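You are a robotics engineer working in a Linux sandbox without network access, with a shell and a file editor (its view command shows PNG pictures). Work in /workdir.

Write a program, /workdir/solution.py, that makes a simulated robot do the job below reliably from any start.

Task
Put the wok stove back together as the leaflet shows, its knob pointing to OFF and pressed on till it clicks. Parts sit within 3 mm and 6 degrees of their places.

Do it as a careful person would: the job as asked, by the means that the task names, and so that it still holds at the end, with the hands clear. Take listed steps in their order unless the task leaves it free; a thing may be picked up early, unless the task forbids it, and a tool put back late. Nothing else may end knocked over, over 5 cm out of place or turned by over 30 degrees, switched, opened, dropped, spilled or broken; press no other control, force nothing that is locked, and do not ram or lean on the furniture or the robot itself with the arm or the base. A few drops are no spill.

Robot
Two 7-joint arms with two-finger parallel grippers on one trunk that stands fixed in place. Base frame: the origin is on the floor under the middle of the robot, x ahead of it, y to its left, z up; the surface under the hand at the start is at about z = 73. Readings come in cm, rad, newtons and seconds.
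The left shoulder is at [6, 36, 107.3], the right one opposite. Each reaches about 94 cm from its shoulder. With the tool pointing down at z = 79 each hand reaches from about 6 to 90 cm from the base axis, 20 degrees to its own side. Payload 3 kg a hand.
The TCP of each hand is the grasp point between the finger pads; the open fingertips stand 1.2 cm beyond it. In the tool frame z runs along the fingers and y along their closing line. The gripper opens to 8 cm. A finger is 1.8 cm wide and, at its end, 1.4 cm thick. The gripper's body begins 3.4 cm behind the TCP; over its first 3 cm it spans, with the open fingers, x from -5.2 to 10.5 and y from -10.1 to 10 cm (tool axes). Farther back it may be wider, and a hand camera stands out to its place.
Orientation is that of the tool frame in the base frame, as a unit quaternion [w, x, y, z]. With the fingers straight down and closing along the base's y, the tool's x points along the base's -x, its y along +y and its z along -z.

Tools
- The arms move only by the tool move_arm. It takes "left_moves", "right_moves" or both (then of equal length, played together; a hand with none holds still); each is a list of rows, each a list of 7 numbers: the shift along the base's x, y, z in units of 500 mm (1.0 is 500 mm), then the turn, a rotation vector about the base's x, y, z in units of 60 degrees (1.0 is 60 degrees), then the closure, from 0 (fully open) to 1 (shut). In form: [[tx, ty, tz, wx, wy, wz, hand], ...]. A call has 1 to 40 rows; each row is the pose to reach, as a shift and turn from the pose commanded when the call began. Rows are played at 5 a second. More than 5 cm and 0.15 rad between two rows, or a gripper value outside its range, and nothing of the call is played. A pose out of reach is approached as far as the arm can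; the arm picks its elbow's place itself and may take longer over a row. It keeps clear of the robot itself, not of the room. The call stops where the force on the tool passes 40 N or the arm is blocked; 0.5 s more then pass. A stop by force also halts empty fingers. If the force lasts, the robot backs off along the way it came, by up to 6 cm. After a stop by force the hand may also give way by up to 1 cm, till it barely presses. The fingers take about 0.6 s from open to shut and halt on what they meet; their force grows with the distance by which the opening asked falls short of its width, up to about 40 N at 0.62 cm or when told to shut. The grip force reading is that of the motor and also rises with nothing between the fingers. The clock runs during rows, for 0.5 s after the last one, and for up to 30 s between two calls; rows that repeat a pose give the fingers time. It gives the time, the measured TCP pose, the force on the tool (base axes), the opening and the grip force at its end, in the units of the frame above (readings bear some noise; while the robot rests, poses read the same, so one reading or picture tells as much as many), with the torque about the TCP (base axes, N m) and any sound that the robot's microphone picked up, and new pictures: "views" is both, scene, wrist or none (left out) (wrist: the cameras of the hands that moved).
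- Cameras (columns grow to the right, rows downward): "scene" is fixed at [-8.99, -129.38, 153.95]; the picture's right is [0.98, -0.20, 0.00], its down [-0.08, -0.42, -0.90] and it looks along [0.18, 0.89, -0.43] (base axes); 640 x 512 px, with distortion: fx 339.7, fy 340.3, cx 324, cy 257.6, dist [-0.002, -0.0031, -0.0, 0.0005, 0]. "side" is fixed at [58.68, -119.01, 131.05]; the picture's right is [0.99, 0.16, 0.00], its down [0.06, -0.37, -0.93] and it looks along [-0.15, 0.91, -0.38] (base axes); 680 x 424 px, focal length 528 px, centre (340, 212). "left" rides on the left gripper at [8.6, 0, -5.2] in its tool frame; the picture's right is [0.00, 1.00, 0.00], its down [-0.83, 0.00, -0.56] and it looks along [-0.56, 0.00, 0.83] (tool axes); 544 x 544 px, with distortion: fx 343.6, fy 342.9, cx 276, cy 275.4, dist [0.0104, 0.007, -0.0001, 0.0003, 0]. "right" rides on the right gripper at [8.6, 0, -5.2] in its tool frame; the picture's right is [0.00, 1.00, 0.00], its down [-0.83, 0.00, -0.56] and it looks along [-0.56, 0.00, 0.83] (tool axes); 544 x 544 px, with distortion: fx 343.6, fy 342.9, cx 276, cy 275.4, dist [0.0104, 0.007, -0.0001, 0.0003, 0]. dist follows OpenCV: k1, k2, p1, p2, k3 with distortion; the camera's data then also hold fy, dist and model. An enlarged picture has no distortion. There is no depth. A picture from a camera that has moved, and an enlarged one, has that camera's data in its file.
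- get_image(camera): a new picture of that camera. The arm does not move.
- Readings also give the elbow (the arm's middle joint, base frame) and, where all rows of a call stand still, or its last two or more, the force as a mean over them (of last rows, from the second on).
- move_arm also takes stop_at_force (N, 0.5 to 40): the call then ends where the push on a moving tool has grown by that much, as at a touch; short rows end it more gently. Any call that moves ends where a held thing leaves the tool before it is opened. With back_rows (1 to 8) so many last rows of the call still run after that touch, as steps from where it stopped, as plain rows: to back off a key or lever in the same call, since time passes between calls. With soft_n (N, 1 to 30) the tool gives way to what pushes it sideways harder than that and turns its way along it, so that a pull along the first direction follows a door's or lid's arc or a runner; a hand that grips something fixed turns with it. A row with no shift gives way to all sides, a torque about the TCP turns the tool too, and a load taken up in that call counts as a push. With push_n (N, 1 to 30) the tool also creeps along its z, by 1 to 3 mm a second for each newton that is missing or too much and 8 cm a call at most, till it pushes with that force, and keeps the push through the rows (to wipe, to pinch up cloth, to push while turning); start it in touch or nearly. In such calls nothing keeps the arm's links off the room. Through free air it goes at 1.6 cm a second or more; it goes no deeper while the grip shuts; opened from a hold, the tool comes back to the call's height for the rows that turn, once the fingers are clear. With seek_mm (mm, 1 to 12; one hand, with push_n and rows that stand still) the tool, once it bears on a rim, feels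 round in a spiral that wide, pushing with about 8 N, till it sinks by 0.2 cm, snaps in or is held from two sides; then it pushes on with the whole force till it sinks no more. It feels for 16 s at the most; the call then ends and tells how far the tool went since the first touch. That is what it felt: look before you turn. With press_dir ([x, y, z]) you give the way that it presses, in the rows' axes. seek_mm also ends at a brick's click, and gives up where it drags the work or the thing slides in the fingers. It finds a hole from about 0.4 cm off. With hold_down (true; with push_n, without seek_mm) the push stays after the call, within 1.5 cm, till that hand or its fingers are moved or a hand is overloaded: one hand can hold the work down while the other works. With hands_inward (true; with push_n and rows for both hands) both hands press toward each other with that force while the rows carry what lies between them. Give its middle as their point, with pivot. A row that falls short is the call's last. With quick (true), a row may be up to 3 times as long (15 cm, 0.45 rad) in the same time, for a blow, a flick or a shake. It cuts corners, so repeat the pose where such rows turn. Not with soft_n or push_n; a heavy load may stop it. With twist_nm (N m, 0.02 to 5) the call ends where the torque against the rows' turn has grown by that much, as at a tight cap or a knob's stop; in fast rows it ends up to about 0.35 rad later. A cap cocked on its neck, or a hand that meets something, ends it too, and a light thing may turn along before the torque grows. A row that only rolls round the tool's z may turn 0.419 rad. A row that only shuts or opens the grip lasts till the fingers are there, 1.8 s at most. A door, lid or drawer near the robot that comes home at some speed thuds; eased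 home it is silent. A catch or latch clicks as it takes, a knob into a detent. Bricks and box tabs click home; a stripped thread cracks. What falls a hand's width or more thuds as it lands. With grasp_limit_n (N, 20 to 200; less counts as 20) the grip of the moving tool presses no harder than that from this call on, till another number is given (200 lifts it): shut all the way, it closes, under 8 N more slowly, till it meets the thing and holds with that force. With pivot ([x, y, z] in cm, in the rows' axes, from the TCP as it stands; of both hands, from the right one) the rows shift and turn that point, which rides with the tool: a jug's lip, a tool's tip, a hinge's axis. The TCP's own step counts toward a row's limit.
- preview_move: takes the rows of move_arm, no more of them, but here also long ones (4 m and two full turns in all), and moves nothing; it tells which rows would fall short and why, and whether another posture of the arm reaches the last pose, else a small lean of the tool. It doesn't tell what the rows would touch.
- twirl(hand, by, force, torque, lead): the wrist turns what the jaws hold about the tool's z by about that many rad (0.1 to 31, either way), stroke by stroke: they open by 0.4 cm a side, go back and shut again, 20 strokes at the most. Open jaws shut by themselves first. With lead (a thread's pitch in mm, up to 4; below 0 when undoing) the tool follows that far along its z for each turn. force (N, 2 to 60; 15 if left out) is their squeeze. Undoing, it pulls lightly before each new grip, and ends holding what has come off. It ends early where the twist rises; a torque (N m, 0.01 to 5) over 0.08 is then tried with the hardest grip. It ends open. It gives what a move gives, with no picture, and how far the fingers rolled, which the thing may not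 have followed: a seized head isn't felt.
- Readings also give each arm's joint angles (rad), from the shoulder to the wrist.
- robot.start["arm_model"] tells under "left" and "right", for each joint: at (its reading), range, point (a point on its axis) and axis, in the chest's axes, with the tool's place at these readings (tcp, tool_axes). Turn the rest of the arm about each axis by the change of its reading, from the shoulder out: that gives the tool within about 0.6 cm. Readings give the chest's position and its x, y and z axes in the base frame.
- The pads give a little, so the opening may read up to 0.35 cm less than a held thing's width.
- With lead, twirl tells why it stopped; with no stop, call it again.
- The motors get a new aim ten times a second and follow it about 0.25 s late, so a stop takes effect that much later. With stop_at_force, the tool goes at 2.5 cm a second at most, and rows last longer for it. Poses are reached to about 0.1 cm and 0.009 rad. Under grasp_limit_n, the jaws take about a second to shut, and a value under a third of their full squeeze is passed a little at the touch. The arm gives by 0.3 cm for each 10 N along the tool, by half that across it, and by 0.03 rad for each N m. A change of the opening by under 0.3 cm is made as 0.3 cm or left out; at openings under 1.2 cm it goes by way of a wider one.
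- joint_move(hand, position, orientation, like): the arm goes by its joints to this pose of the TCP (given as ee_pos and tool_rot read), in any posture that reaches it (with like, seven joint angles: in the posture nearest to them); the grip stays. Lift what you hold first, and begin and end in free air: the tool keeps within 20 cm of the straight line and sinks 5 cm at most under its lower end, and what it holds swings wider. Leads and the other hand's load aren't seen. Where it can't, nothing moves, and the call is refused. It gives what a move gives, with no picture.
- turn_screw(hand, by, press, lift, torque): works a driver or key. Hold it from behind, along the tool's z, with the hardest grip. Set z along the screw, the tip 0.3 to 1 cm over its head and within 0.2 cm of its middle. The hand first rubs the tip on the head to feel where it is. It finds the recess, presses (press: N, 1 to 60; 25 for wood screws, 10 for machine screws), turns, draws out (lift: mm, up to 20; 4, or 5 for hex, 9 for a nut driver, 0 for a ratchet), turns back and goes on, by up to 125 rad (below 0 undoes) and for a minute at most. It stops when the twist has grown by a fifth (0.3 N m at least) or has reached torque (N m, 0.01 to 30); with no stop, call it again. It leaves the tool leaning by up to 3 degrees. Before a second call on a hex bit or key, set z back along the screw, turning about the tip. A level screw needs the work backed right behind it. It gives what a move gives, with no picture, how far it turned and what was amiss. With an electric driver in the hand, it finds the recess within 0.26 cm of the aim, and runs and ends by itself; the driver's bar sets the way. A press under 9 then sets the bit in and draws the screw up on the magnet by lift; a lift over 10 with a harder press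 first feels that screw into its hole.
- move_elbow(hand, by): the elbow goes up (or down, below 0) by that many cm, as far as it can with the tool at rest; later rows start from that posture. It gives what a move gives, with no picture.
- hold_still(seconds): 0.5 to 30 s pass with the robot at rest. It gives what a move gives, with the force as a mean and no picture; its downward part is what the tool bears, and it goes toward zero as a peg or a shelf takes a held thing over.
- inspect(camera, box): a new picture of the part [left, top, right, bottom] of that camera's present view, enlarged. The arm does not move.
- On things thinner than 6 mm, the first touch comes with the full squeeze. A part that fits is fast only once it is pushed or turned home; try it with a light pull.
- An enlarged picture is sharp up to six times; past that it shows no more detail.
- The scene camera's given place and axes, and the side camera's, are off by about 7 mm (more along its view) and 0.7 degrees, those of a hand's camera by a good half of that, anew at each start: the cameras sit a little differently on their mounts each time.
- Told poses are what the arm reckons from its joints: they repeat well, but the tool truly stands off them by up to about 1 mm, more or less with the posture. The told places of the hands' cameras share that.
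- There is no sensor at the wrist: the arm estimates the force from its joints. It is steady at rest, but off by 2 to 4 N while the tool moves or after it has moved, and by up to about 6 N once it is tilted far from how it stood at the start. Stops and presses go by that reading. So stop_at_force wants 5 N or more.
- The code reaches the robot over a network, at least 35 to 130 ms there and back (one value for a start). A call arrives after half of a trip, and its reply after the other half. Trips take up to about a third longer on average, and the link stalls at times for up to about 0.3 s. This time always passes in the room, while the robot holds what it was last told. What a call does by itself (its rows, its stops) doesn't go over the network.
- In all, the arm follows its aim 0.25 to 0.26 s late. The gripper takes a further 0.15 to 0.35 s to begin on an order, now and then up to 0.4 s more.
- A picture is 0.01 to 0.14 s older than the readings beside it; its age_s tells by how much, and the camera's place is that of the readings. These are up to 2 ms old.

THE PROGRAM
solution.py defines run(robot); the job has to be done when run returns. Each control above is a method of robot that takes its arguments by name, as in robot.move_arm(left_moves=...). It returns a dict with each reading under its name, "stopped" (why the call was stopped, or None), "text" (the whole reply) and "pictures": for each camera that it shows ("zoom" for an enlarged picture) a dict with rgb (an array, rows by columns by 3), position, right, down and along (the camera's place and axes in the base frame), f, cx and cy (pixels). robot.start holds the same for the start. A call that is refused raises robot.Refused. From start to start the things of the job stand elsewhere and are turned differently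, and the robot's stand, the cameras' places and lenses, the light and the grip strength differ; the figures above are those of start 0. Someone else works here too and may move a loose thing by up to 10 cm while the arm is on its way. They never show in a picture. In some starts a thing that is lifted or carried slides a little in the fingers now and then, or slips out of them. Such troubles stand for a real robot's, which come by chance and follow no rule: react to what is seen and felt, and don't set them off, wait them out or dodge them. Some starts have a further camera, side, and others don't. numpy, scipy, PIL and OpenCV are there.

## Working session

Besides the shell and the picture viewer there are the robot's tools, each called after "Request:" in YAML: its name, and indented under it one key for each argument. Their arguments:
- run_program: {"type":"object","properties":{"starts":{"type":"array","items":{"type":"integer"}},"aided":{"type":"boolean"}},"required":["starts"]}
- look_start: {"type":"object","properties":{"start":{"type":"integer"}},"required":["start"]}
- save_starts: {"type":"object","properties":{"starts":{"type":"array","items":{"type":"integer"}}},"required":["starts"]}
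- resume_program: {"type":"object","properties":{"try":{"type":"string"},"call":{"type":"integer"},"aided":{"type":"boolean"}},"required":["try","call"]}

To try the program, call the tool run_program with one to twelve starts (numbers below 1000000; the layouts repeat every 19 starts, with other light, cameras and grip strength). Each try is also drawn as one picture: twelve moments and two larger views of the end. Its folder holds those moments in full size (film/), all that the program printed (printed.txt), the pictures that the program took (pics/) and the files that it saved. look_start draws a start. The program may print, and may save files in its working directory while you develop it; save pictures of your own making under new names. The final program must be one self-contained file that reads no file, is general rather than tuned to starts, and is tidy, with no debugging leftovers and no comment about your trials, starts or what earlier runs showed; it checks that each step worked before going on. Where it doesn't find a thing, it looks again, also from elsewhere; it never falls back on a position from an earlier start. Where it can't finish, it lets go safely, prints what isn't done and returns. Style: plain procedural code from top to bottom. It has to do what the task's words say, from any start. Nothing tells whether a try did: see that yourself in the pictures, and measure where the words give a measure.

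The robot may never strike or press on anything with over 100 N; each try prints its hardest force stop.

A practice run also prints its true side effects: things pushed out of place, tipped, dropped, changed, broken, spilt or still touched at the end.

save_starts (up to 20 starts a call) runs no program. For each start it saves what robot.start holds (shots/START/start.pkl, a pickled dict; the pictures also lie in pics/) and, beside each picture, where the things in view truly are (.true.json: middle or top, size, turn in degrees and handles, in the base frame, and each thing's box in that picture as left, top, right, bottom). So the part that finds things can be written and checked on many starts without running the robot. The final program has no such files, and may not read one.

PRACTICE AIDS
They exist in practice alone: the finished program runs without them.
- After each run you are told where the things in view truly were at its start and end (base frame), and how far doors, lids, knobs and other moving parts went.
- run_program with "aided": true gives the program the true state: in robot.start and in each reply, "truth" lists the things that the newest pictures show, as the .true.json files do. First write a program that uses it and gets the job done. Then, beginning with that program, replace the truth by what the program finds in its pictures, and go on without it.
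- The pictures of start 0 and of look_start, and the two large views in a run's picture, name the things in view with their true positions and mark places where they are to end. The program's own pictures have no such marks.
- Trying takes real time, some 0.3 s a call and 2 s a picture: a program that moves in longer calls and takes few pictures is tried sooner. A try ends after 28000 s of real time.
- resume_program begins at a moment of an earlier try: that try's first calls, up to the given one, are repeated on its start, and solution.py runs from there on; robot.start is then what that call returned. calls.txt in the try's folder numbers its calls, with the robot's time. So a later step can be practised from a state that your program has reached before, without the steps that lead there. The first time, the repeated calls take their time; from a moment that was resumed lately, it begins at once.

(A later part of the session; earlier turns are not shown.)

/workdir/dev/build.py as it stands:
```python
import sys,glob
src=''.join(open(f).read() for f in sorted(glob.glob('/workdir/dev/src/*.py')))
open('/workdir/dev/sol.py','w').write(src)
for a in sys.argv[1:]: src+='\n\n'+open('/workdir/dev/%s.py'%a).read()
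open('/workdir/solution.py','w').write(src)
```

```bash
cd /workdir; cat dev/src/d_*.py dev/src/f_*.py
```

```text
# ---------------------------------------------------------------- arms

DOWN = turn("y", 180)
OPEN = 8.0


class Stuck(Exception):
    """The job can't go on."""


class Dropped(Exception):
    """The held part has left the fingers."""


def tool_pose(reading, hand):
    pose = shift(*reading[hand + "_ee_pos"])
    pose[:3, :3] = Rotation.from_quat(np.roll(reading[hand + "_tool_rot"], -1)).as_matrix()
    return pose


def make_arm(robot, hand):
    """`aim` and `asked` are the commanded pose and opening, `tool` and `opening` the measured ones.

    `stove` is where the stove stands by this arm's own camera and joints.
    """
    start = robot.start
    tool, picture = tool_pose(start, hand), start["pictures"][hand]
    shoulder = np.add(start["chest position"], np.dot(start["arm_model"][hand]["point"][1], start["chest axes"]))
    return SimpleNamespace(robot=robot, hand=hand, side=np.sign(shoulder[1]), shoulder=shoulder,
                           aim=tool, tool=tool, asked=OPEN, opening=start[hand + "_opening"], load=None,
                           force=np.zeros(3), snapped=False, stove=None,
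                           lens=picture, mount=inverse(tool) @ told_camera(picture), mount_error=np.eye(4))


def play(arm, poses, **options):
    """Moves the tool through the poses. Tells whether it got to the last one."""
    for first in range(0, len(poses), 20):
        batch = poses[first:first + 20]
        rows = [[*(pose - arm.aim)[:3, 3] / 50, *rotation_of(pose @ inverse(arm.aim)) / np.radians(60),
                 1 - arm.asked / OPEN] for pose in batch]
        reply = arm.robot.move_arm(**{arm.hand + "_moves": np.array(rows).tolist()}, **options)
        arm.tool, arm.opening = tool_pose(reply, arm.hand), reply[arm.hand + "_opening"]
        arm.force = np.array(reply[arm.hand + "_force"])
        arm.snapped |= any(sound in str(reply.get("heard")) for sound in ("snap", "click"))
        fell_short = "out of reach" in reply["text"] or np.linalg.norm((arm.tool - batch[-1])[:3, 3]) > 2.5
        arm.aim = arm.tool if reply["stopped"] or fell_short or "push_n" in options else batch[-1]
        if arm.load and arm.opening < arm.load.width - 0.45:
            item, arm.load = arm.load.item, None
            item.pose, item.last_seen, item.astray = None, arm.tool, True
            raise Dropped
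        miss = inverse(batch[-1]) @ arm.aim
        if reply["stopped"] or fell_short and np.linalg.norm([*miss[:3, 3], *10 * rotation_of(miss)]) > 1:
            return False
    return True


def grip(arm, opening):
    arm.asked = min(opening, OPEN)
    for _ in range(3):
        if play(arm, [arm.aim] * 3):
            break


def spare_reach(arm, pose):
    """How much farther the wrist could be from the shoulder."""
    flange = pose[:3, 3] - 20.7 * pose[:3, 2] - arm.shoulder
    along = flange @ pose[:3, 2]
    return 71.9 - np.hypot(along, np.linalg.norm(flange - along * pose[:3, 2]) - 8.8)


def within_reach(arm, pose, spare=2.5):
    """The pose, drawn in towards the shoulder if it is too far out."""
    inward = unit((arm.shoulder - pose[:3, 3]) * [1, 1, 0])
    for _ in range(3):
        pose = shift(*inward * max(spare - spare_reach(arm, pose), 0)) @ pose
    return pose


def easiest_yaw(arm, pose):
    return heading_of(pose[:3, 3] - arm.shoulder) - 45 * arm.side


def yaw_of(arm, pose):
    """The hand's turn about the vertical, counted the way round that its wrist can go."""
    *_, z, w = Rotation.from_matrix((pose @ DOWN)[:3, :3]).as_quat()
    easiest = easiest_yaw(arm, pose)
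    return easiest + wrap(2 * heading_of((w, z)) - easiest)


def twist_of(arm, pose):
    """How far the wrist's last joint is from the middle of its range, with the elbow up."""
    flange = pose[:3, 3] - 20.7 * pose[:3, 2] - arm.shoulder
    outward, span = unit(flange), np.clip(71.9 - spare_reach(arm, pose), 20, 71.8)
    rise = np.arccos((32.6 ** 2 + span ** 2 - 39.3 ** 2) / (2 * 32.6 * span))
    elbow = 32.6 * (np.cos(rise) * outward + np.sin(rise) * unit(UP - outward[2] * outward))
    by_yaw = yaw_of(arm, pose) - easiest_yaw(arm, pose)
    return by_yaw + wrap(heading_of((elbow - flange) @ pose[:3, :3]) + 45 * arm.side - by_yaw)


def line(arm, start, goal, pace=3.5):
    """Evenly spaced poses from one pose to another."""
    ends = []
    for pose in (start, goal):
        yaw = yaw_of(arm, pose)
        ends.append([*pose[:3, 3], yaw, *rotation_of(turn("z", -yaw) @ pose @ DOWN)])
    change = np.subtract(ends[1], ends[0])
    angle = np.radians(abs(change[3])) + np.linalg.norm(change[4:])
    count = int(max(np.linalg.norm(change[:3]) / pace, angle / 0.13)) + 1
    return [shift(*a[:3]) @ turn("z", a[3]) @ spin(a[4:]) @ DOWN for a in np.linspace(*ends, count + 1)[1:]]


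def glide(arm, goal, pace=3.5, **options):
    return play(arm, line(arm, arm.aim, goal, pace) + [goal], **options)


def gap_between(first, second):
    """About how far apart two things are."""
    gaps = []
    for one, other in ((first, second), (second, first)):
        points = carry(inverse(other.pose) @ one.pose, one.shape.edges[::3, 0])
        gaps.append(depth_outside(other.shape, points).min())
    return min(gaps) - first.margin - second.margin


def clearance(moving, standing):
    return min((gap_between(a, b) for a in moving for b in standing), default=np.inf)


def hand_at(pose, opening, load=None):
    things = [thing(PALM, pose, 0.25), thing(fingers(round(opening, 1)), pose)]
    return things + ([thing(load.item.kind.shape, pose @ load.pose)] if load else [])


def held_by(arm):
    return [thing(arm.load.item.kind.shape, arm.tool @ arm.load.pose, 0.15)] if arm.load else []


def travel(arm, goal, standing):
    """Goes up, across and down to the goal, no higher than it takes to clear what stands about, and ends slowly."""
    start = arm.aim
    spare = min(spare_reach(arm, start), spare_reach(arm, goal), 2.5)
    for height in min(start[2, 3], goal[2, 3]) + np.arange(0, 30, 2):
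        ends = [raised(pose, max(height - pose[2, 3], 0)) for pose in (start, goal)]
        across = [within_reach(arm, pose, spare) for pose in ends[:1] + line(arm, *ends)]
        if all(clearance(hand_at(pose, arm.opening, arm.load), standing) > (2 if arm.load else 1.2) for pose in across):
            break
    corners = [start] + across + [goal]
    path = [start] + [pose for a, b in zip(corners, corners[1:]) for pose in line(arm, a, b, 3.5 if arm.load else 4.5)]
    paces = [1.1 if np.linalg.norm((pose - goal)[:3, 3]) < 4 else 5 for pose in path[1:]]
    if not play(arm, [pose for a, b, pace in zip(path, path[1:], paces) for pose in line(arm, a, b, pace)] + [goal]):
        return False
    if np.linalg.norm((arm.tool - goal)[:3, 3]) > 0.15:
        # A push leaves the robot's commanded pose a little off `aim`, which shows only in free air.
        arm.aim = arm.tool
        glide(arm, goal)
    return True


def rest_pose(arm):
    return shift(40, 42 * arm.side, 108) @ DOWN


def away_from_rest(arm):
    return np.linalg.norm((arm.aim - rest_pose(arm))[:3, 3])


def unwind(arm):
    """Takes the hand up and back to its rest by the joints, into the posture that the arm began in."""
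    glide(arm, raised(arm.aim, max(100 - arm.aim[2, 3], 0)))
    try:
        reply = arm.robot.joint_move(hand=arm.hand, position=rest_pose(arm)[:3, 3].tolist(), orientation=[0, 0, 1, 0],
                                     like=list(arm.robot.start[arm.hand + "_joint angles"]))
    except arm.robot.Refused:
        return
    arm.aim = arm.tool = tool_pose(reply, arm.hand)


def viewpoint(arm, point, distance, yaw, lean):
    """Where the tool has to be for its camera to face a point."""
    pose = turn("z", yaw) @ turn("y", -lean) @ DOWN
    return within_reach(arm, shift(*(point - carry(pose @ arm.mount, UP * distance))) @ pose)


def look(arm, target=None):
    """The hand camera's view, enlarged to a thing and its margin if one is given."""
    size = np.array(arm.lens["rgb"].shape[1::-1])
    middle, half = size / 2, size.min() / 2
    if target:
        camera = arm.tool @ arm.mount @ arm.mount_error
        points = carry(inverse(camera) @ target.pose, target.shape.edges[:, 0])
        scale = arm.lens["f"] / np.maximum(points[:, 2:], 2)
        pixels = [arm.lens["cx"], arm.lens["cy"]] + scale * points[:, :2]
        low = (pixels - scale * target.margin).min(0).clip(0, size)
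        high = (pixels + scale * target.margin).max(0).clip(0, size)
        half = np.clip((high - low).max() / 2, half / 6, half)
        middle = np.clip((low + high) / 2, half, size - half)
    area = [int(value) for value in (*middle - half, *middle + half)]
    picture = arm.robot.inspect(camera=arm.hand, box=area)["pictures"]["zoom"]
    own_fingers = thing(fingers(round(arm.opening, 1)), arm.tool, 0.15)
    return make_view(picture, told_camera(picture) @ arm.mount_error, [own_fingers])


# ---------------------------------------------------------------- planning

APPROACH_SLACK = 1.3


def spun(place):
    return [place @ turn("z", degrees) for degrees in range(0, 360, 15)]


def alike(kind, place):
    """The poses of a part that do as well as this one."""
    return [place] if kind.keyed else spun(place)


def grasps(kind):
    """Each way to hold a part: its cost, the tool's pose on the part and the width held; best first."""
    ways = []
    for way in kind.holds:
        for lean in range(-50, 51, 10):
            reach_down = 1.2 * np.cos(np.radians(lean)) + 0.9 * abs(np.sin(np.radians(lean)))
            for rank, tips in enumerate(way.tips):
                cost = way.cost + rank + max(lean / 7, -lean / 10) * (2 if way.at[1] else 1)
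                spot = way.side @ shift(*way.at, tips + reach_down)
                poses = [spot @ turn("z", degrees) @ turn("y", -lean) @ DOWN for degrees in way.turns]
                ways += [SimpleNamespace(cost=cost, pose=pose, width=way.width) for pose in poses]
    return sorted(ways, key=lambda way: way.cost)


def fouls_part(kind, way):
    palm, open_fingers = hand_at(way.pose, way.width + APPROACH_SLACK)
    part_there = thing(kind.shape, np.eye(4))
    return gap_between(palm, part_there) < 0.15 or gap_between(open_fingers, part_there) < 0


def strain(arm, pose, before):
    """What a pose costs the arm in reach, in the wrist's twist and in turning from the pose before."""
    reach = min(spare_reach(arm, pose), spare_reach(arm, raised(pose, 5)))
    yaw, sideways = yaw_of(arm, pose), max(tilt_of(pose @ DOWN) - 50, 0)
    if reach < 0.4 or sideways > 50 or abs(yaw - easiest_yaw(arm, pose)) > 160:
        return np.inf
    twist = abs(twist_of(arm, pose)) + 2.1 * sideways
    if twist > 150:
        return np.inf
    across = max(-arm.side * pose[1, 3] - 12, 0)
    turning = abs(yaw - yaw_of(arm, before))
    return max(3 - reach, 0) ** 2 + max(twist - 115, 0) / 20 + turning / 150 + across / 4 + sideways / 10


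def backed_off(job, pose, distance):
    """A grasp's pose, backed off by the steepest way between the pads, or straight back from the other hand."""
    way = -pose[:3, 2] if job.giving_hand else unit(UP - pose[2, 1] * pose[:3, 1])
    return shift(*distance * way) @ pose


def crowding(job, item, pose, opening, least):
    """What a pose costs by being near other things or near a grasp that failed; nearer than `least` won't do."""
    hand = hand_at(pose, opening) + hand_at(backed_off(job, pose, 2.5), opening)[1:]
    standing = scenery(job, item)
    if clearance(hand, standing) < least:
        return np.inf
    beside = clearance([thing(one.shape, raised(one.pose, 0.6), one.margin) for one in hand], standing)
    behind = clearance(hand, [thing(BEHIND_BOARD, job.board)])
    changes = [inverse(failed) @ pose for failed in job.failed_grasps]
    failures = sum(np.linalg.norm(one[:3, 3]) < 1 and np.linalg.norm(rotation_of(one)) < 0.3 for one in changes)
    return 5 * max(0.8 - beside, 0) + 3 * max(1.5 - behind, 0) + 2.5 * failures ** 2


def best_pose(job, arm, item, places, grasp, opening, before, limit=np.inf, least=0.12):
    """The cheapest pose of the tool for a grasp on a part at any one of the places, with its cost."""
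    poses = [place @ grasp for place in places]
    best = np.inf, None
    for cost, pose in sorted(((strain(arm, pose, before), pose) for pose in poses), key=lambda way: way[0]):
        if cost >= min(best[0], limit):
            break
        cost += crowding(job, item, pose, opening, least)
        if cost < best[0] - 0.05:
            best = cost, pose
    return best


def plan_move(job, item, stops):
    """The best hand and grasp to take a part to some stops, each a choice of places; or None."""
    kind, best, limit = item.kind, None, 40.0
    for way in grasps(kind):
        if way.cost >= limit or fouls_part(kind, way):
            continue
        for arm in (arm for arm in job.arms if not arm.load):
            cost, pick = best_pose(job, arm, item, alike(kind, item.pose), way.pose, way.width + APPROACH_SLACK,
                                   arm.aim, limit - way.cost)
            cost += way.cost
            for places in stops:
                if cost < limit:
                    cost += best_pose(job, arm, item, places, way.pose, way.width + kind.slack, pick, limit - cost)[0]
            if cost < limit:
                best, limit = SimpleNamespace(arm=arm, grasp=inverse(item.pose) @ pick, width=way.width), cost
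    return best


def pose_for(job, arm, places, before):
    """The tool's pose that brings the held part to one of the places, or None."""
    load = arm.load
    opening = load.width + load.item.kind.slack
    return best_pose(job, arm, load.item, places, inverse(load.pose), opening, before, least=-0.15)[1]


def free_places(job, item):
    """Places on the board with room for a part; roomy ones near where it was come first."""
    places = [job.board @ shift(x, y, 0) for x in range(-11, 11, 3) for y in range(-34, 35, 4)]
    rooms = [(place, clearance([thing(item.kind.shape, place)], screens(job, item))) for place in places]
    return [place for place, _ in ranked((place, min(room, 10) - 0.1 * np.linalg.norm((place - item.last_seen)[:2, 3]))
                                         for place, room in rooms if room > 0.7)]
```

```bash
cd /workdir; cat dev/src/e_*.py
```

```text
# ---------------------------------------------------------------- finding things

TABLE_GUESS = 73.0

# Points of the worktop to face, each with the hand's yaw and lean.
STATIONS = [(66, -22, 0, -15), (66, 22, 0, -15), (64, -1, 0, -15), (48, -38, 0, -25), (48, 38, 0, -25),
            (42, 1, 0, -30), (80, -12, 170, -35), (80, 12, -170, -35), (72, -45, 60, -15), (72, 45, -60, -15)]

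# Yaws and leans for seeing a point on the left from all round.
ALL_ROUND = [(35, -15), (-20, -15), (-90, -10), (-170, -30)]

# The same for a round part: from above, then aslant for one that lies on its side.
ABOVE_AND_ASLANT = [(-170, -30), (-20, -15), (0, 10), (-80, 10)]

# Views of the stove for checking a camera: yaw, lean and how far to aim beside its middle.
CHECK_VIEWS = [(0, -25, 0), (0, 25, 6), (65, 0, -7), (-65, 0, 7),
               (-160, -30, -6), (-110, -15, 0), (-35, 10, -6), (35, -10, 6)]


def pose_of(job, item):
    return job.stove @ item.seat if item.seated else item.pose


def scenery(job, without=None):
    """All that is known to stand about."""
    if job.stove is None:
        return []
    things = [thing(TABLE, raised(job.board, -BOARD_HEIGHT)), thing(BOARD, job.board), thing(STOVE, job.stove)]
    things += [thing(HOLDER, pose) for pose in job.holders] + job.giving_hand
    return things + [thing(item.kind.shape, pose_of(job, item)) for item in job.items
                     if pose_of(job, item) is not None and item is not without]


def screens(job, without=None):
    """The things that may hide a part."""
    return scenery(job, without)[2:]


def level_at(job, x, y):
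    on_board = depth_outside(BOARD, carry(inverse(job.board), [[x, y, job.board[2, 3] - 0.5]]))[0] < 0
    return job.board[2, 3] - (0 if on_board else BOARD_HEIGHT)


def go(job, arm, goal):
    """Takes a hand to a pose, once the other hand is out of its way. Tells whether it got there."""
    if clearance(hand_at(goal, arm.opening, arm.load), scenery(job)) < -0.3:
        return False
    standing = scenery(job) + ([] if job.board is None else [thing(BEHIND_BOARD, job.board)])
    for other in job.arms:
        if other is not arm and not other.load and away_from_rest(other) > 1:
            if not travel(other, rest_pose(other), standing):
                unwind(other)
    if travel(arm, goal, standing):
        return True
    unwind(arm)
    return travel(arm, goal, standing)


def view_from(job, station):
    """Takes a wide view with the hand on the station's side. Gives that arm and the view."""
    x, y, yaw, lean = station
    arm = next(arm for arm in job.arms if arm.side * y >= 0)
    if arm.asked < OPEN:
        grip(arm, OPEN)
    go(job, arm, viewpoint(arm, np.array([x, y, TABLE_GUESS]), 48, yaw, lean))
    return arm, look(arm)


def board_under(stove):
    return shift(*stove[:3, 3]) @ turn("z", heading_of(stove[:3, 0])) @ shift(-1.8, 0, -STOVE_HEIGHT)


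def locate_stove(job):
    for station in STATIONS:
        _, view = view_from(job, station)
        pose, score = find_stove(view, TABLE_GUESS + BOARD_HEIGHT + STOVE_HEIGHT)
        if score > 0.5:
            job.stove, job.board = pose, board_under(pose)
            return
    raise Stuck("the stove was not found")


def refit_stove(view, pose, others, half, turns=(-2, 0, 2), stiff=FREE):
    guess = best_of([sweep(view, STOVE, pose @ turn("z", degrees), half, others, 250) for degrees in turns])[0]
    return best_of([fit([view], STOVE, first, others, (0.4,) + COARSE, stiff) for first in (pose, guess)])


def solve_mount(sightings, stove):
    """The error of a camera's told pose, and the stove's pose, that agree with all its sightings."""
    marks = FITTINGS.edges[::25, 0]

    def unpack(values):
        return shift(*values[:3]) @ spin(values[3:6]), stove @ shift(*values[6:9]) @ spin(values[9:])

    def misfit(values):
        error, pose = unpack(values)
        terms = [0.6 * values[:3], 40 * values[3:6], 300 * pose[2, :2]]
        for told, seen in sightings:
            expected, found = carry(inverse(told @ error) @ pose, marks), carry(seen, marks)
            terms.append((expected[:, :2] * found[:, 2:] / expected[:, 2:] - found[:, :2]).ravel())
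        return np.concatenate(terms)

    return unpack(least_squares(misfit, np.zeros(12)).x)


def feel_plate(job, arm):
    """Pictures tell heights least well, so the shut fingertips touch the stove's plate lightly."""
    spot = job.stove @ shift(-8, 0, 1.2) @ DOWN
    grip(arm, 0)
    go(job, arm, raised(spot, 1.5))
    for _ in range(12):
        if not glide(arm, raised(arm.aim, -0.25), 0.1) or (arm.tool - arm.aim)[2, 3] > 0.2:
            break
    rise = (arm.tool - spot)[2, 3]
    glide(arm, raised(spot, 5))
    arm.mount_error = inverse(arm.mount) @ shift(0, 0, -rise) @ arm.mount @ arm.mount_error
    job.stove = raised(job.stove, rise)


def calibrate(job, arm):
    """Looks at the stove from several sides to learn how the camera really sits on the hand."""
    sightings = []
    facing = heading_of(job.stove[:3, 3] - arm.shoulder)
    for yaw, lean, aside in CHECK_VIEWS:
        yaw = facing + yaw * arm.side
        go(job, arm, viewpoint(arm, job.stove[:3, 3] + carry(turn("z", yaw), [0, aside, 0]), 31, yaw, lean))
        view = look(arm, thing(FITTINGS, job.stove, 3))
        pose, score = refit_stove(view, job.stove, [], 1.5 if sightings else 3.0)
        if score > 0.5:
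            sightings.append((view.camera @ inverse(arm.mount_error), view.to_camera @ pose))
            arm.mount_error, job.stove = solve_mount(sightings, job.stove)
        if len(sightings) == 5:
            feel_plate(job, arm)
            arm.stove, job.board = job.stove, board_under(job.stove)
            return
    raise Stuck(f"the {arm.hand} hand's camera could not be checked against the stove")


def refit_board(job, view):
    guess = sweep(view, BOARD, job.board, 4, screens(job), 200)[0]
    pose, score = fit([view], BOARD, guess, screens(job), (0.5, 0.4, 0.3, 0.2, 0.15), LEVEL)
    if score > 0.5:
        job.board = pose


def is_resting(job, item, pose):
    """Whether a part would touch something there, and not reach into anything but a holder."""
    part_there, standing = [thing(item.kind.shape, pose)], scenery(job, item)
    solid = [one for one in standing if one.shape is not HOLDER]
    return clearance(part_there, standing) < 0.5 and clearance(part_there, solid) > -0.5


def sight(job, arm, item, guess, resting=True):
    """Takes an enlarged picture round a guess. Gives the part's pose if it is seen to rest there."""
    view, others = look(arm, thing(item.kind.shape, guess, 2.0)), screens(job, item) + held_by(arm)
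    pose = measure(view, item.kind, guess, others, item.astray)
    if pose is None or share_in_sight(view, item.kind.shape, pose, others) < 0.4:
        return None
    if tilt_of(pose) > 42 and not item.astray:
        return None
    nearer = unit(view.camera[:3, 3] - pose[:3, 3])
    depths = [shift(*far * nearer) @ pose for far in ((0, 0.45, -0.45) if item.astray else (0,))]
    return next((pose for pose in depths if not resting or is_resting(job, item, pose)), None)


def seen_again(job, arm, item, resting=True):
    """Measures a part anew, or forgets it if it has left its place."""
    pose = sight(job, arm, item, item.pose, resting)
    if pose is None:
        forget(item)
    item.pose = pose
    return pose is not None


def confirm(job, arm, item, guess):
    """As `sight`, but from two places for a part that has gone astray or that may be a drawing on the leaflet."""
    pose = sight(job, arm, item, guess)
    if pose is None or carry(inverse(job.board), pose[:3, 3])[0] < 16 and not item.astray:
        return pose
    if item.kind is SUPPORT:
        return None
    glide(arm, shift(-3, -8 * arm.side, 0) @ arm.aim)
    again = sight(job, arm, item, pose)
    if again is None:
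        return None
    middle = UP * height_of(item.kind.shape) / 2
    agree = np.linalg.norm(carry(again - pose, middle)) < 0.5 and abs(again[:3, 2] @ pose[:3, 2]) > 0.99
    return again if agree else None


def hunt(job, arm, view, item):
    """Looks more closely at the likeliest places for a part in a wide view."""
    shape, others = item.kind.standing or item.kind.shape, screens(job)
    unexplained = without_edges_of(view, scenery(job)[1:])
    matches = scan(unexplained, shape, lambda x, y: level_at(job, x, y), heading_of(job.board[:3, 0]), others)
    free = [pose for pose, match in matches if match > 0.35 and clearance([thing(shape, pose)], others) > -0.8]
    for guess in free[:4]:
        item.pose = confirm(job, arm, item, guess)
        if item.pose is not None:
            if item.kind is SUPPORT:
                job.holders.append(item.pose)
            return


def likely_poses(job, view, shape, point):
    """How a round part may lie near a point, any way up, on the stove or beside it; best first."""
    standing = scenery(job)
    unexplained, guesses = without_edges_of(view, standing[1:]), []
    for x, y in np.mgrid[-12:13:8, -12:13:8].reshape(2, -1).T + point:
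        beyond_stove = depth_outside(CASING, carry(inverse(job.stove), [[x, y, job.stove[2, 3] - 3]]))[0]
        levels = [level_at(job, x, y)] if beyond_stove > -4 else []
        levels += [job.stove[2, 3] + 0.5, job.stove[2, 3] + 3.5] if beyond_stove < 4 else []
        guesses += [shift(x, y, z) @ pose for z in levels for pose in attitudes(shape)]
    matches = [sweep(unexplained, shape, guess, 4.1, samples=60) for guess in guesses if not is_edge_on(view, guess)]
    fits = [fit([view], shape, guess, screens(job), (0.5, 0.4) + COARSE) for guess, _ in ranked(matches)[:60]]
    return apart([(pose, score + sweep(unexplained, shape, pose, 0.1)[1]) for pose, score in fits if score > 0.35
                  and not is_edge_on(view, pose) and abs(clearance([thing(shape, pose)], standing)) < 1.8], 1.0)


def seek_fallen(job, item, x, y):
    """Looks from four sides for the room that a fallen support's dark body takes up near a point."""
    views = [view_from(job, (x, y, yaw * np.sign(y), lean))[1] for yaw, lean in ALL_ROUND]
    shape, reaches = SUPPORT.shape, (0.5, 0.4) + COARSE
    for other in job.items:
        if other.kind is SUPPORT and other.pose is not None and not other.seated:
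            askew = [other.pose @ turn(axis, degrees) for axis in "xy" for degrees in (-8, 0, 8)]
            knocked, score = best_of(fit(views, shape, guess, screens(job, other), reaches) for guess in askew)
            if score > 0.5 and tilt_of(inverse(other.pose) @ knocked) > 3:
                other.pose, other.astray = knocked, True
    corner, size = np.array([x - 20, y - 20, job.board[2, 3] - 2]), (80, 80, 40)
    cells = corner + 0.5 * (np.indices(size).reshape(3, -1).T + 0.5)
    light = [thing(CASING, job.stove)] + [thing(HOLDER, pose) for pose in job.holders]
    dark = [thing(FITTINGS, job.stove)] + [one for one in screens(job)[1:] if one.shape is not HOLDER]
    votes = sum(dark_votes(view, cells, light, dark) for view in views).clip(-1, None)
    for one in scenery(job):
        votes[depth_outside(one.shape, carry(inverse(one.pose), cells)) < 0] = -3
    unexplained = [without_edges_of(view, scenery(job)[1:]) for view in views]
    guesses = [item.last_seen] + filling_poses(unexplained, votes.reshape(size), corner, 0.5)[:100]
    for pose, score in ranked(fit(views, shape, guess, screens(job), reaches) for guess in guesses):
        is_another = any(abs(pose - one.pose).max() < 0.9 for one in dark if one.shape is shape)
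        if score > 0.61 and not is_another and is_resting(job, item, pose):
            item.pose = pose
            return


def rummage(job, item, x, y):
    """Seeks a part that has gone astray near a point, looking more closely at its likeliest poses."""
    if item.kind is SUPPORT:
        seek_fallen(job, item, x, y)
        return
    for yaw, lean in ABOVE_AND_ASLANT:
        arm, view = view_from(job, (x, y, yaw * np.sign(y), lean))
        for guess, _ in likely_poses(job, view, item.kind.shape, (x, y))[:4]:
            item.pose = confirm(job, arm, item, guess)
            if item.pose is not None:
                return


def survey(job, station):
    """Forgets the loose parts that have left their places in this view, and seeks the missing ones."""
    arm, view = view_from(job, station)
    refit_board(job, view)
    for item in job.items:
        shape, others = item.kind.standing or item.kind.shape, screens(job, item)
        if not item.seated and item.pose is not None and share_in_sight(view, shape, item.pose, others) == 1:
            if sweep(view, shape, item.pose, 0.5, others)[1] < 0.3:
                forget(item)
    missed = set()
    for item in job.items:
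        fallen_support = item.kind is SUPPORT and item.astray
        if not item.seated and item.pose is None and item.kind.name not in missed and not fallen_support:
            hunt(job, arm, view, item)
            if item.pose is None:
                missed.add(item.kind.name)


def forget(item):
    item.last_seen, item.pose = item.pose, None


def locate(job, item):
    """Looks from one station after another, nearest to the part's last place first."""
    x, y = item.last_seen[:2, 3]
    stations = sorted(STATIONS, key=lambda station: np.hypot(station[0] - x, station[1] - y))
    if item.astray and item.pose is None:
        rummage(job, item, x, y)
    for station in stations:
        if item.pose is None:
            survey(job, station)
    for station in [(x, y)] + stations:
        if item.pose is None:
            item.astray = True
            rummage(job, item, *station[:2])
    if item.pose is None:
        raise Stuck(f"the {item.kind.name} was not found")
```

```bash
cd /workdir/dev && python3 build.py debug ringtest
```

```text
(no output)
```

Request:
run_program:
  starts: [22,25,28,30,33]

```text
start 22: the program ran to its end; ended at 710 s after 376 calls; force stops 0; side effects: none; picture: runs/070_start22/film.png
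truly, at the start (base frame, cm): drip pan middle [82.8, 24.6, 75.0], turned -32.0 degrees; burner base middle [77.8, -22.5, 76.5], turned -90.0 degrees; flame ring middle [75.2, -37.0, 74.9], turned -26.0 degrees; ring cap middle [59.8, -43.4, 74.5], turned -19.0 degrees; burner crown middle [67.5, -21.7, 75.5], turned 74.0 degrees; centre cap middle [48.9, -8.7, 74.0], turned 120.0 degrees; wok support middle [58.6, 34.0, 78.8], turned 0.0 degrees; wok support middle [58.6, 28.5, 78.8], turned 0.0 degrees; wok support middle [58.6, 23.0, 78.8], turned 0.0 degrees; wok support middle [58.6, 17.5, 78.8], turned 0.0 degrees; gas knob middle [53.3, -29.0, 75.4], turned 5.0 degrees; wok stove middle [67.9, -2.0, 78.6], turned -90.0 degrees; blue draining board middle [67.3, -2.0, 74.5], turned -90.0 degrees
truly, at the end (base frame, cm): drip pan middle [69.1, -2.0, 82.0], turned -31.0 degrees; burner base middle [69.1, -2.0, 83.6], turned -90.0 degrees; flame ring middle [69.0, -2.0, 84.3], turned -27.0 degrees; ring cap middle [69.1, -2.0, 85.0], turned 0.0 degrees; burner crown middle [69.1, -1.9, 85.5], turned 74.0 degrees; centre cap middle [69.1, -2.0, 86.9], turned 120.0 degrees; wok support middle [58.6, 34.0, 78.8], turned 0.0 degrees; wok support middle [58.6, 28.5, 78.8], turned 0.0 degrees; wok support middle [58.6, 23.0, 78.8], turned 0.0 degrees; wok support middle [58.6, 17.5, 78.8], turned 0.0 degrees; gas knob middle [53.3, -29.0, 75.4], turned 5.0 degrees

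start 25: the program ran to its end; ended at 801 s after 458 calls; force stops 0; side effects: none; picture: runs/070_start25/film.png
truly, at the start (base frame, cm): drip pan middle [86.8, 32.9, 75.0], turned 107.0 degrees; burner base middle [82.8, -17.5, 76.5], turned -90.0 degrees; flame ring middle [82.8, -30.5, 74.9], turned -90.0 degrees; ring cap middle [68.8, -30.5, 74.9], turned -90.0 degrees; burner crown middle [73.4, -15.3, 75.5], turned 25.0 degrees; centre cap middle [51.5, -17.3, 73.8], turned -69.0 degrees; wok support middle [63.6, 39.0, 78.8], turned 0.0 degrees; wok support middle [63.6, 33.5, 78.8], turned 0.0 degrees; wok support middle [63.6, 28.0, 78.8], turned 0.0 degrees; wok support middle [63.6, 22.5, 78.8], turned 0.0 degrees; gas knob middle [53.4, -26.4, 74.8], turned 58.0 degrees; wok stove middle [72.9, 3.0, 78.6], turned -90.0 degrees; blue draining board middle [72.3, 3.0, 74.5], turned -90.0 degrees
truly, at the end (base frame, cm): drip pan middle [74.0, 3.0, 82.0], turned 96.0 degrees; burner base middle [74.1, 3.0, 83.6], turned -90.0 degrees; flame ring middle [74.1, 3.1, 84.3], turned -91.0 degrees; ring cap middle [74.0, 3.1, 85.0], turned 13.0 degrees; burner crown middle [74.1, 3.0, 85.5], turned 4.0 degrees; centre cap middle [74.2, 3.0, 86.9], turned -91.0 degrees; wok support middle [63.6, 39.0, 78.8], turned 0.0 degrees; wok support middle [63.6, 33.5, 78.8], turned 0.0 degrees; wok support middle [80.4, 9.4, 85.8], turned 45.0 degrees; wok support middle [80.5, -3.3, 85.8], turned -45.0 degrees; gas knob middle [53.3, -26.4, 74.8], turned 59.0 degrees

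start 28: the program ran to its end; ended at 578 s after 366 calls; force stops 1, the hardest at 40 N; side effects: none; picture: runs/070_start28/film.png
truly, at the start (base frame, cm): drip pan middle [73.2, 37.6, 75.0], turned 14.0 degrees; burner base middle [77.8, -12.5, 76.5], turned -90.0 degrees; flame ring middle [76.0, -27.4, 74.9], turned -4.0 degrees; ring cap middle [63.8, -25.5, 74.9], turned -90.0 degrees; burner crown middle [66.3, -12.5, 75.5], turned -90.0 degrees; centre cap middle [52.5, -10.4, 75.0], turned -32.0 degrees; wok support middle [58.6, 44.0, 78.8], turned 0.0 degrees; wok support middle [58.6, 38.5, 78.8], turned 0.0 degrees; wok support middle [58.6, 33.0, 78.8], turned 0.0 degrees; wok support middle [58.6, 27.5, 78.8], turned 0.0 degrees; gas knob middle [45.3, -18.6, 74.2], turned -124.0 degrees; wok stove middle [67.9, 8.0, 78.6], turned -90.0 degrees; blue draining board middle [67.3, 8.0, 74.5], turned -90.0 degrees; stove leaflet middle [94.3, -22.0, 86.3], turned -90.0 degrees
truly, at the end (base frame, cm): drip pan middle [69.1, 8.0, 82.0], turned 20.0 degrees; burner base middle [69.1, 8.1, 83.6], turned -90.0 degrees; flame ring middle [69.0, 8.1, 84.3], turned -3.0 degrees; ring cap middle [69.0, 8.2, 85.0], turned 44.0 degrees; burner crown middle [69.1, 8.1, 85.5], turned -90.0 degrees; centre cap middle [69.2, 8.1, 86.9], turned -33.0 degrees; wok support middle [75.5, 14.3, 85.8], turned 45.0 degrees; wok support middle [62.7, 14.5, 85.8], turned 135.0 degrees; wok support middle [75.5, 1.7, 85.8], turned -45.0 degrees; wok support middle [62.8, 1.7, 85.8], turned -135.0 degrees; gas knob middle [45.3, -18.6, 74.2], turned -124.0 degrees; green tray middle [42.3, -68.5, 74.5], turned -90.0 degrees

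start 30: the program ran to its end; ended at 715 s after 406 calls; force stops 0; side effects: none; picture: runs/070_start30/film.png
truly, at the start (base frame, cm): drip pan middle [80.9, 41.5, 75.0], turned 93.0 degrees; burner base middle [77.8, -12.5, 76.5], turned -90.0 degrees; flame ring middle [76.5, -28.0, 74.9], turned 9.0 degrees; ring cap middle [61.5, -25.5, 74.9], turned -113.0 degrees; burner crown middle [66.3, -12.5, 75.5], turned -90.0 degrees; centre cap middle [54.3, -13.8, 75.0], turned -88.0 degrees; wok support middle [58.6, 44.0, 78.8], turned 0.0 degrees; wok support middle [58.6, 38.5, 78.8], turned 0.0 degrees; wok support middle [58.6, 33.0, 78.8], turned 0.0 degrees; wok support middle [58.6, 27.5, 78.8], turned 0.0 degrees; gas knob middle [48.2, -28.1, 74.2], turned 139.0 degrees; wok stove middle [67.9, 8.0, 78.6], turned -90.0 degrees; blue draining board middle [67.3, 8.0, 74.5], turned -90.0 degrees
truly, at the end (base frame, cm): drip pan middle [69.2, 8.0, 82.0], turned 132.0 degrees; burner base middle [69.1, 8.0, 83.6], turned -90.0 degrees; flame ring middle [69.1, 8.0, 84.3], turned 11.0 degrees; ring cap middle [69.1, 8.1, 85.0], turned 14.0 degrees; burner crown middle [69.1, 8.0, 85.5], turned -90.0 degrees; centre cap middle [69.2, 8.0, 86.9], turned -88.0 degrees; wok support middle [58.6, 44.0, 78.8], turned 0.0 degrees; wok support middle [58.6, 38.5, 78.8], turned 0.0 degrees; wok support middle [58.6, 33.0, 78.8], turned 0.0 degrees; wok support middle [58.6, 27.5, 78.8], turned 0.0 degrees; gas knob middle [48.2, -28.1, 74.2], turned 139.0 degrees; green tray middle [42.3, -68.5, 74.5], turned -90.0 degrees

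start 33: the program ran to its end; ended at 718 s after 384 calls; force stops 1, the hardest at 244 N; side effects: none; picture: runs/070_start33/film.png
truly, at the start (base frame, cm): drip pan middle [76.8, 33.9, 75.0], turned -122.0 degrees; burner base middle [77.8, -22.5, 76.5], turned -90.0 degrees; flame ring middle [77.8, -35.5, 74.9], turned -90.0 degrees; ring cap middle [63.8, -35.5, 74.9], turned -90.0 degrees; burner crown middle [66.3, -22.5, 75.5], turned -90.0 degrees; centre cap middle [49.0, -6.6, 74.0], turned -88.0 degrees; wok support middle [58.6, 34.0, 78.8], turned 0.0 degrees; wok support middle [58.6, 28.5, 78.8], turned 0.0 degrees; wok support middle [58.6, 23.0, 78.8], turned 0.0 degrees; wok support middle [58.6, 17.5, 78.8], turned 0.0 degrees; gas knob middle [46.6, -28.6, 74.2], turned 144.0 degrees; wok stove middle [67.9, -2.0, 78.6], turned -90.0 degrees; blue draining board middle [67.3, -2.0, 74.5], turned -90.0 degrees; stove leaflet middle [94.3, -32.0, 86.3], turned -90.0 degrees
truly, at the end (base frame, cm): drip pan middle [69.2, -2.0, 82.0], turned -126.0 degrees; burner base middle [69.1, -1.9, 83.6], turned -104.0 degrees; flame ring middle [69.1, -2.0, 84.3], turned -135.0 degrees; ring cap middle [69.0, -2.0, 85.0], turned -101.0 degrees; burner crown middle [69.1, -2.0, 85.5], turned -90.0 degrees; centre cap middle [69.1, -1.9, 86.9], turned -103.0 degrees; wok support middle [58.6, 34.0, 78.8], turned 0.0 degrees; wok support middle [58.6, 28.5, 78.8], turned 0.0 degrees; wok support middle [58.6, 23.0, 78.8], turned 0.0 degrees; wok support middle [58.6, 17.5, 78.8], turned 0.0 degrees; gas knob middle [46.6, -28.6, 74.2], turned 144.0 degrees
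```

```bash
cd /workdir/runs; sed -n '/TEST/,$p' 070_start33/log.txt | sed -n '/DROPPED on/,$p' | cut -c1-260 | head -70; echo ------; sed -n '/DROPPED on/,$p' 070_start28/log.txt | cut -c1-260 | head -40; grep -n STOP 070_start28/log.txt | cut -c1-330
```

```text
[234 380s] DROPPED on purpose ring cap 238 2.4
[241 393s]   stove 0.74 [69.12 -1.97 81.27] t0.0 h0.0 moved [-0.03 -0.01 -0.  ]
[242 393s]   measure ring cap [0.33, 0.27] NO [70.59 -1.92 83.09] t9.7 h3.5 moved [ 1.47  0.06 -1.28] 9.7deg
[244 396s]   stove 0.66 [69.12 -1.96 81.27] t0.0 h0.0 moved [-0.03 -0.    0.  ]
[245 396s]   measure ring cap [0.15, 0.24] NO [68.2  -3.42 84.4 ] t1.4 h-0.3 moved [-0.92 -1.45  0.03] 1.4deg
[247 401s]   stove 0.65 [69.13 -1.93 81.27] t0.0 h0.0 moved [-0.02  0.03 -0.  ]
[248 401s]   measure ring cap [0.34, 0.33] NO [70.07 -2.5  83.5 ] t14.2 h1.0 moved [ 0.94 -0.57 -0.87] 14.2deg
[250 404s]   stove 0.73 [69.12 -1.96 81.27] t0.0 h0.0 moved [-0.03  0.01 -0.  ]
[251 404s]   measure ring cap [0.3, 0.26] NO [70.43 -1.8  83.53] t6.8 h2.6 moved [ 1.31  0.16 -0.84] 6.8deg
[255 412s]   measure ring cap [0.7, 0.7, 0.31] OK [68.13 -3.28 86.56] t27.6 h-150.0 moved [-0.03 -0.06  0.15] 3.0deg
[257 431s]   measure ring cap [0.76, 0.32] OK [68.12 -3.31 86.52] t27.6 h-149.8 moved [-0.01 -0.03 -0.04] 0.1deg
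[257 431s] END rummage ring cap [69.13 -1.94] [68.12 -3.31 86.52] t27.6 h-149.8 18s
[257 431s] plan ring cap right w2.4 cost 0.0 yaw 153 lean 0 [3.63 2.09 1.45] reach 21.1 (2.2s)
[257 431s] plan ring cap right w2.4 cost 0.0 yaw 153 lean 0 [3.63 2.09 1.45] reach 21.1 (2.2s)
[257 431s] plan ring cap None
[257 431s] plan ring cap right w2.4 cost 0.0 yaw 153 lean 0 [3.63 2.09 1.45] reach 21.1 (2.5s)
[260 466s]   measure ring cap [0.83, 0.34] OK [68.18 -3.32 86.61] t27.8 h-150.1 moved [ 0.06 -0.01  0.08] 0.1deg
[260 466s] plan ring cap None
[260 466s] plan ring cap right w2.4 cost 0.0 yaw 153 lean 0 [3.63 2.09 1.45] reach 21.1 (2.1s)
[263 498s]   measure ring cap [0.82, 0.35] OK [68.2  -3.31 86.62] t27.8 h-150.0 moved [0.01 0.01 0.01] 0.0deg
[267 506s] PICKED ring cap 2.35
[267 506s] BEGIN set_aside
[267 506s] BEGIN stand_on_board
[269 515s] STOP stopped in row 19 (right hand): the force on the tool changed by as much as was asked; the commanded pose now lies on the row's line, as far along as the tool got {'right': [-0.5, -0.8, 0.4]}
[273 521s] END stand_on_board True
[273 521s] END set_aside None
[276 528s]   stove 0.83 [69.12 -1.95 81.27] t0.0 h0.0 moved [-0.03  0.01  0.  ]
[277 528s]   measure flame ring [0.81] OK [69.03 -2.08 83.67] t0.2 h-0.3 moved [-0.09 -0.13 -0.01] 0.2deg
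[277 528s] SEATED flame ring [-0.09 -0.13 -0.01] t0.2 h-0.4
[277 528s] BEGIN take_off
[277 528s] plan crown with its cap left w4.7 cost 0.0 yaw 0 lean 0 [0.  0.  3.1] reach 7.0 (0.0s)
[283 542s]   measure crown with its cap [0.76] OK [68.94 -1.91 84.3 ] t0.4 h0.2 moved [-0.18  0.04  0.05] 0.5deg
[283 542s] plan crown with its cap left w4.7 cost 0.0 yaw 0 lean 0 [0.  0.  3.1] reach 7.2 (0.0s)
[286 546s]   measure crown with its cap [0.77] OK [68.99 -1.91 84.24] t0.2 h0.3 moved [ 0.04  0.   -0.05] 0.6deg
[290 554s] PICKED crown with its cap 4.55
[290 554s] BEGIN set_aside
[290 554s] BEGIN stand_on_board
[292 563s] STOP stopped in row 19 (left hand): the force on the tool changed by as much as was asked; the commanded pose now lies on the row's line, as far along as the tool got {'left': [0.3, -0.1, -1.1]}
[296 569s] END stand_on_board True
[296 569s] END set_aside None
[296 569s] END take_off None
[296 569s] plan ring cap right w2.4 cost 0.0 yaw -0 lean 0 [2.09 3.63 1.45] reach 17.6 (0.1s)
[296 569s] plan ring cap right w2.4 cost 0.0 yaw -0 lean 0 [2.09 3.63 1.45] reach 17.6 (1.9s)
[301 582s]   measure ring cap [0.81, 0.35] OK [ 68.01 -31.96  74.2 ] t0.3 h-150.5 moved [ 0.02 -0.05  0.04] 0.3deg
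[301 582s] plan ring cap right w2.4 cost 0.0 yaw -1 lean 0 [-2.09 -3.63  1.45] reach 17.1 (1.8s)
[304 588s]   measure ring cap [0.81, 0.33] OK [ 67.98 -31.99  74.26] t0.2 h-149.7 moved [-0.03 -0.03  0.06] 0.1deg
[308 596s] PICKED ring cap 2.35
[312 602s]   measure ring cap [0.77] OK [69.15 -2.01 87.02] t0.6 h-149.6 moved [ 0.05 -0.08 -0.04] 0.2deg
[313 602s]   stove 0.90 [69.12 -2.01 81.27] t0.0 h0.0 moved [-0.03 -0.05  0.  ]
[316 606s]   measure ring cap [0.79] OK [69.13 -1.93 86.11] t0.5 h-149.8 moved [0.02 0.03 0.07] 0.1deg
[317 606s]   stove 0.90 [69.11 -1.98 81.27] t0.0 h0.0 moved [-0.04 -0.02  0.  ]
[323 614s] STOP stopped in row 7 (right hand): the force on the tool changed by as much as was asked; the commanded pose now lies on the row's line, as far along as the tool got {'right': [-0.7, 1.9, -0.3]}
[324 632s] STOP stopped in row 5 (right hand): the force on the tool passed its limit at 244 N (the readings are from after the stop); the commanded pose is now the measured one {'right': [1.0, 1.1, -3.4]}
[324 632s] OPENING CHANGED 2.35 2.29 [70.04  2.91 87.61] t178.2 h179.9
[324 632s] lower short 1.79 off [-1.23 -0.09  1.73] yaw 0 reach 6.9
[329 636s]   measure ring cap [0.74] OK [69.08 -1.95 87.53] t0.4 h-149.5 moved [-0.05  0.08  0.44] 0.1deg
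[330 636s]   stove 0.90 [69.14 -1.96 81.27] t0.0 h0.1 moved [-0.01  0.01  0.  ]
[333 641s]   measure ring cap [0.77] OK [69.17 -2.03 86.01] t0.2 h-149.6 moved [ 0.03 -0.01 -0.01] 0.2deg
[334 641s]   stove 0.95 [69.12 -1.97 81.27] t0.0 h0.0 moved [-0.03 -0.01  0.  ]
[340 650s] lower short 0.09 off [-0.01 -0.01  0.08] yaw 0 reach 6.9
[345 656s]   measure ring cap [0.8] OK [69.09 -1.94 84.33] t0.1 h-149.5 moved [-0.04  0.05 -0.12] 0.1deg
[345 656s] SEATED ring cap [-0.02  0.03 -0.04] t0.1 h-149.5
[345 656s] plan crown with its cap left w4.7 cost 0.0 yaw -0 lean 0 [-0.   0.   3.1] reach 10.7 (0.0s)
[345 656s] plan crown with its cap left w4.7 cost 0.0 yaw -0 lean 0 [-0.   0.   3.1] reach 10.7 (0.0s)
[351 669s]   measure crown with its cap [0.82] OK [74.27 24.13 74.24] t0.3 h-0.0 moved [-0.01  0.07 -0.  ] 0.4deg
[351 669s] plan crown with its cap left w4.7 cost 0.0 yaw -0 lean 0 [ 0.  -0.   3.1] reach 10.7 (0.0s)
[354 674s]   measure crown with its cap [0.78] OK [74.25 24.16 74.25] t0.1 h-0.0 moved [-0.02  0.04  0.01] 0.4deg
[358 681s] PICKED crown with its cap 4.52
[361 687s]   measure crown with its cap [0.76] OK [69.16 -1.84 87.94] t0.2 h-0.0 moved [0.01 0.14 0.04] 0.2deg
[362 687s]   stove 0.88 [69.02 -1.86 81.25] t0.0 h-0.2 moved [0.01 0.04 0.  ]
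------
[355 558s] DROPPED on purpose ring cap 333 1.9
[362 569s]   stove 0.77 [69.06  8.   81.23] t0.0 h0.1 moved [-0.04 -0.01 -0.  ]
[363 569s]   measure ring cap [0.76] OK [69.03  8.17 84.3 ] t0.1 h1.7 moved [-0.03  0.17 -0.03] 0.1deg
[363 569s] SEATED ring cap [-0.03  0.17 -0.03] t0.1 h1.7
[366 578s] cpu 43
35:[88 157s] STOP stopped in row 2 (left hand): the force on the tool passed its limit at 40 N (the readings are from after the stop); the commanded pose is now the measured one {'left': [0.3, -1.4, 0.5]}
```

```bash
cd /workdir/runs; ls 070_start33 | grep -v -e '^v[0-9]' -e '^d[0-9]'; sed -n '316,328p' 070_start33/calls.txt | cut -c1-400; echo; sed -n '82,92p' 070_start28/calls.txt | cut -c1-300; sed -n '28,42p' 070_start28/log.txt | cut -c1-250; grep -l -i seek */calls.txt | wc -l; grep -n "Kind\|kind(" ../dev/src/a_*.py
```

```text
calls.txt
film
film.png
log.txt
pics
printed.txt
solution.py
316 606.2 s inspect
317 606.7 s inspect
318 608.3 s move_arm
319 609.3 s move_arm
320 610.2 s move_arm
321 611.2 s move_arm
322 612.1 s move_arm
323 614.1 s move_arm
324 631.5 s move_arm
325 632.8 s move_arm
326 634.6 s move_arm
327 635.6 s move_arm
328 636.5 s move_arm

82 149.3 s move_arm
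83 150.2 s move_arm
84 150.3 s inspect
85 150.7 s inspect
86 152.1 s move_arm
87 155.7 s move_arm
88 156.7 s move_arm
89 157.9 s move_arm
90 159.8 s move_arm
91 161.8 s move_arm
92 162.7 s move_arm
[76 140s] PICKED drip pan 0.31
[80 147s]   measure drip pan [0.72] OK [69.88  7.76 84.73] t0.1 h1.6 moved [ 0.74 -0.14 -0.01] 0.2deg
[81 147s]   stove 0.78 [69.19  7.86 81.19] t0.0 h-0.0 moved [ 0.05 -0.06  0.  ]
[84 150s]   measure drip pan [0.72] OK [69.16  7.85 83.81] t0.1 h1.7 moved [-0.04 -0.04  0.02] 0.1deg
[85 150s]   stove 0.62 [69.16  7.86 81.19] t0.0 h-0.0 moved [ 0.02 -0.06  0.  ]
[85 150s]   stove 0.65 [69.19  7.86 81.19] t0.0 h0.1 moved [ 0.05 -0.06  0.  ]
[87 156s] lower short 0.05 off [ 0.03 -0.01  0.06] yaw -14 reach 13.2
[88 157s] STOP stopped in row 2 (left hand): the force on the tool passed its limit at 40 N (the readings are from after the stop); the commanded pose is now the measured one {'left': [0.3, -1.4, 0.5]}
[93 163s]   measure drip pan [0.76] OK [69.19  7.86 81.24] t0.3 h1.7 moved [0.03 0.03 0.19] 0.3deg
[93 163s] SEATED drip pan [ 0.03 -0.    0.05] t0.3 h1.7
[93 163s] plan burner base right w2.2 cost 0.0 yaw 0 lean 0 [-0.   0.   4.3] reach 4.6 (0.0s)
[93 163s] plan burner base right w2.2 cost 0.0 yaw 0 lean 0 [-0.   0.   4.3] reach 4.6 (0.0s)
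[99 176s]   measure burner base [0.83] OK [ 77.8  -12.48  74.18] t0.1 h0.2 moved [-0.11 -0.    0.05] 0.0deg
[99 176s] plan burner base right w2.2 cost 0.0 yaw 0 lean 0 [0.  0.  4.3] reach 4.7 (0.0s)
[102 181s]   measure burner base [0.84] OK [ 77.79 -12.5   74.22] t0.0 h0.4 moved [-0.01 -0.02  0.04] 0.1deg
0
```

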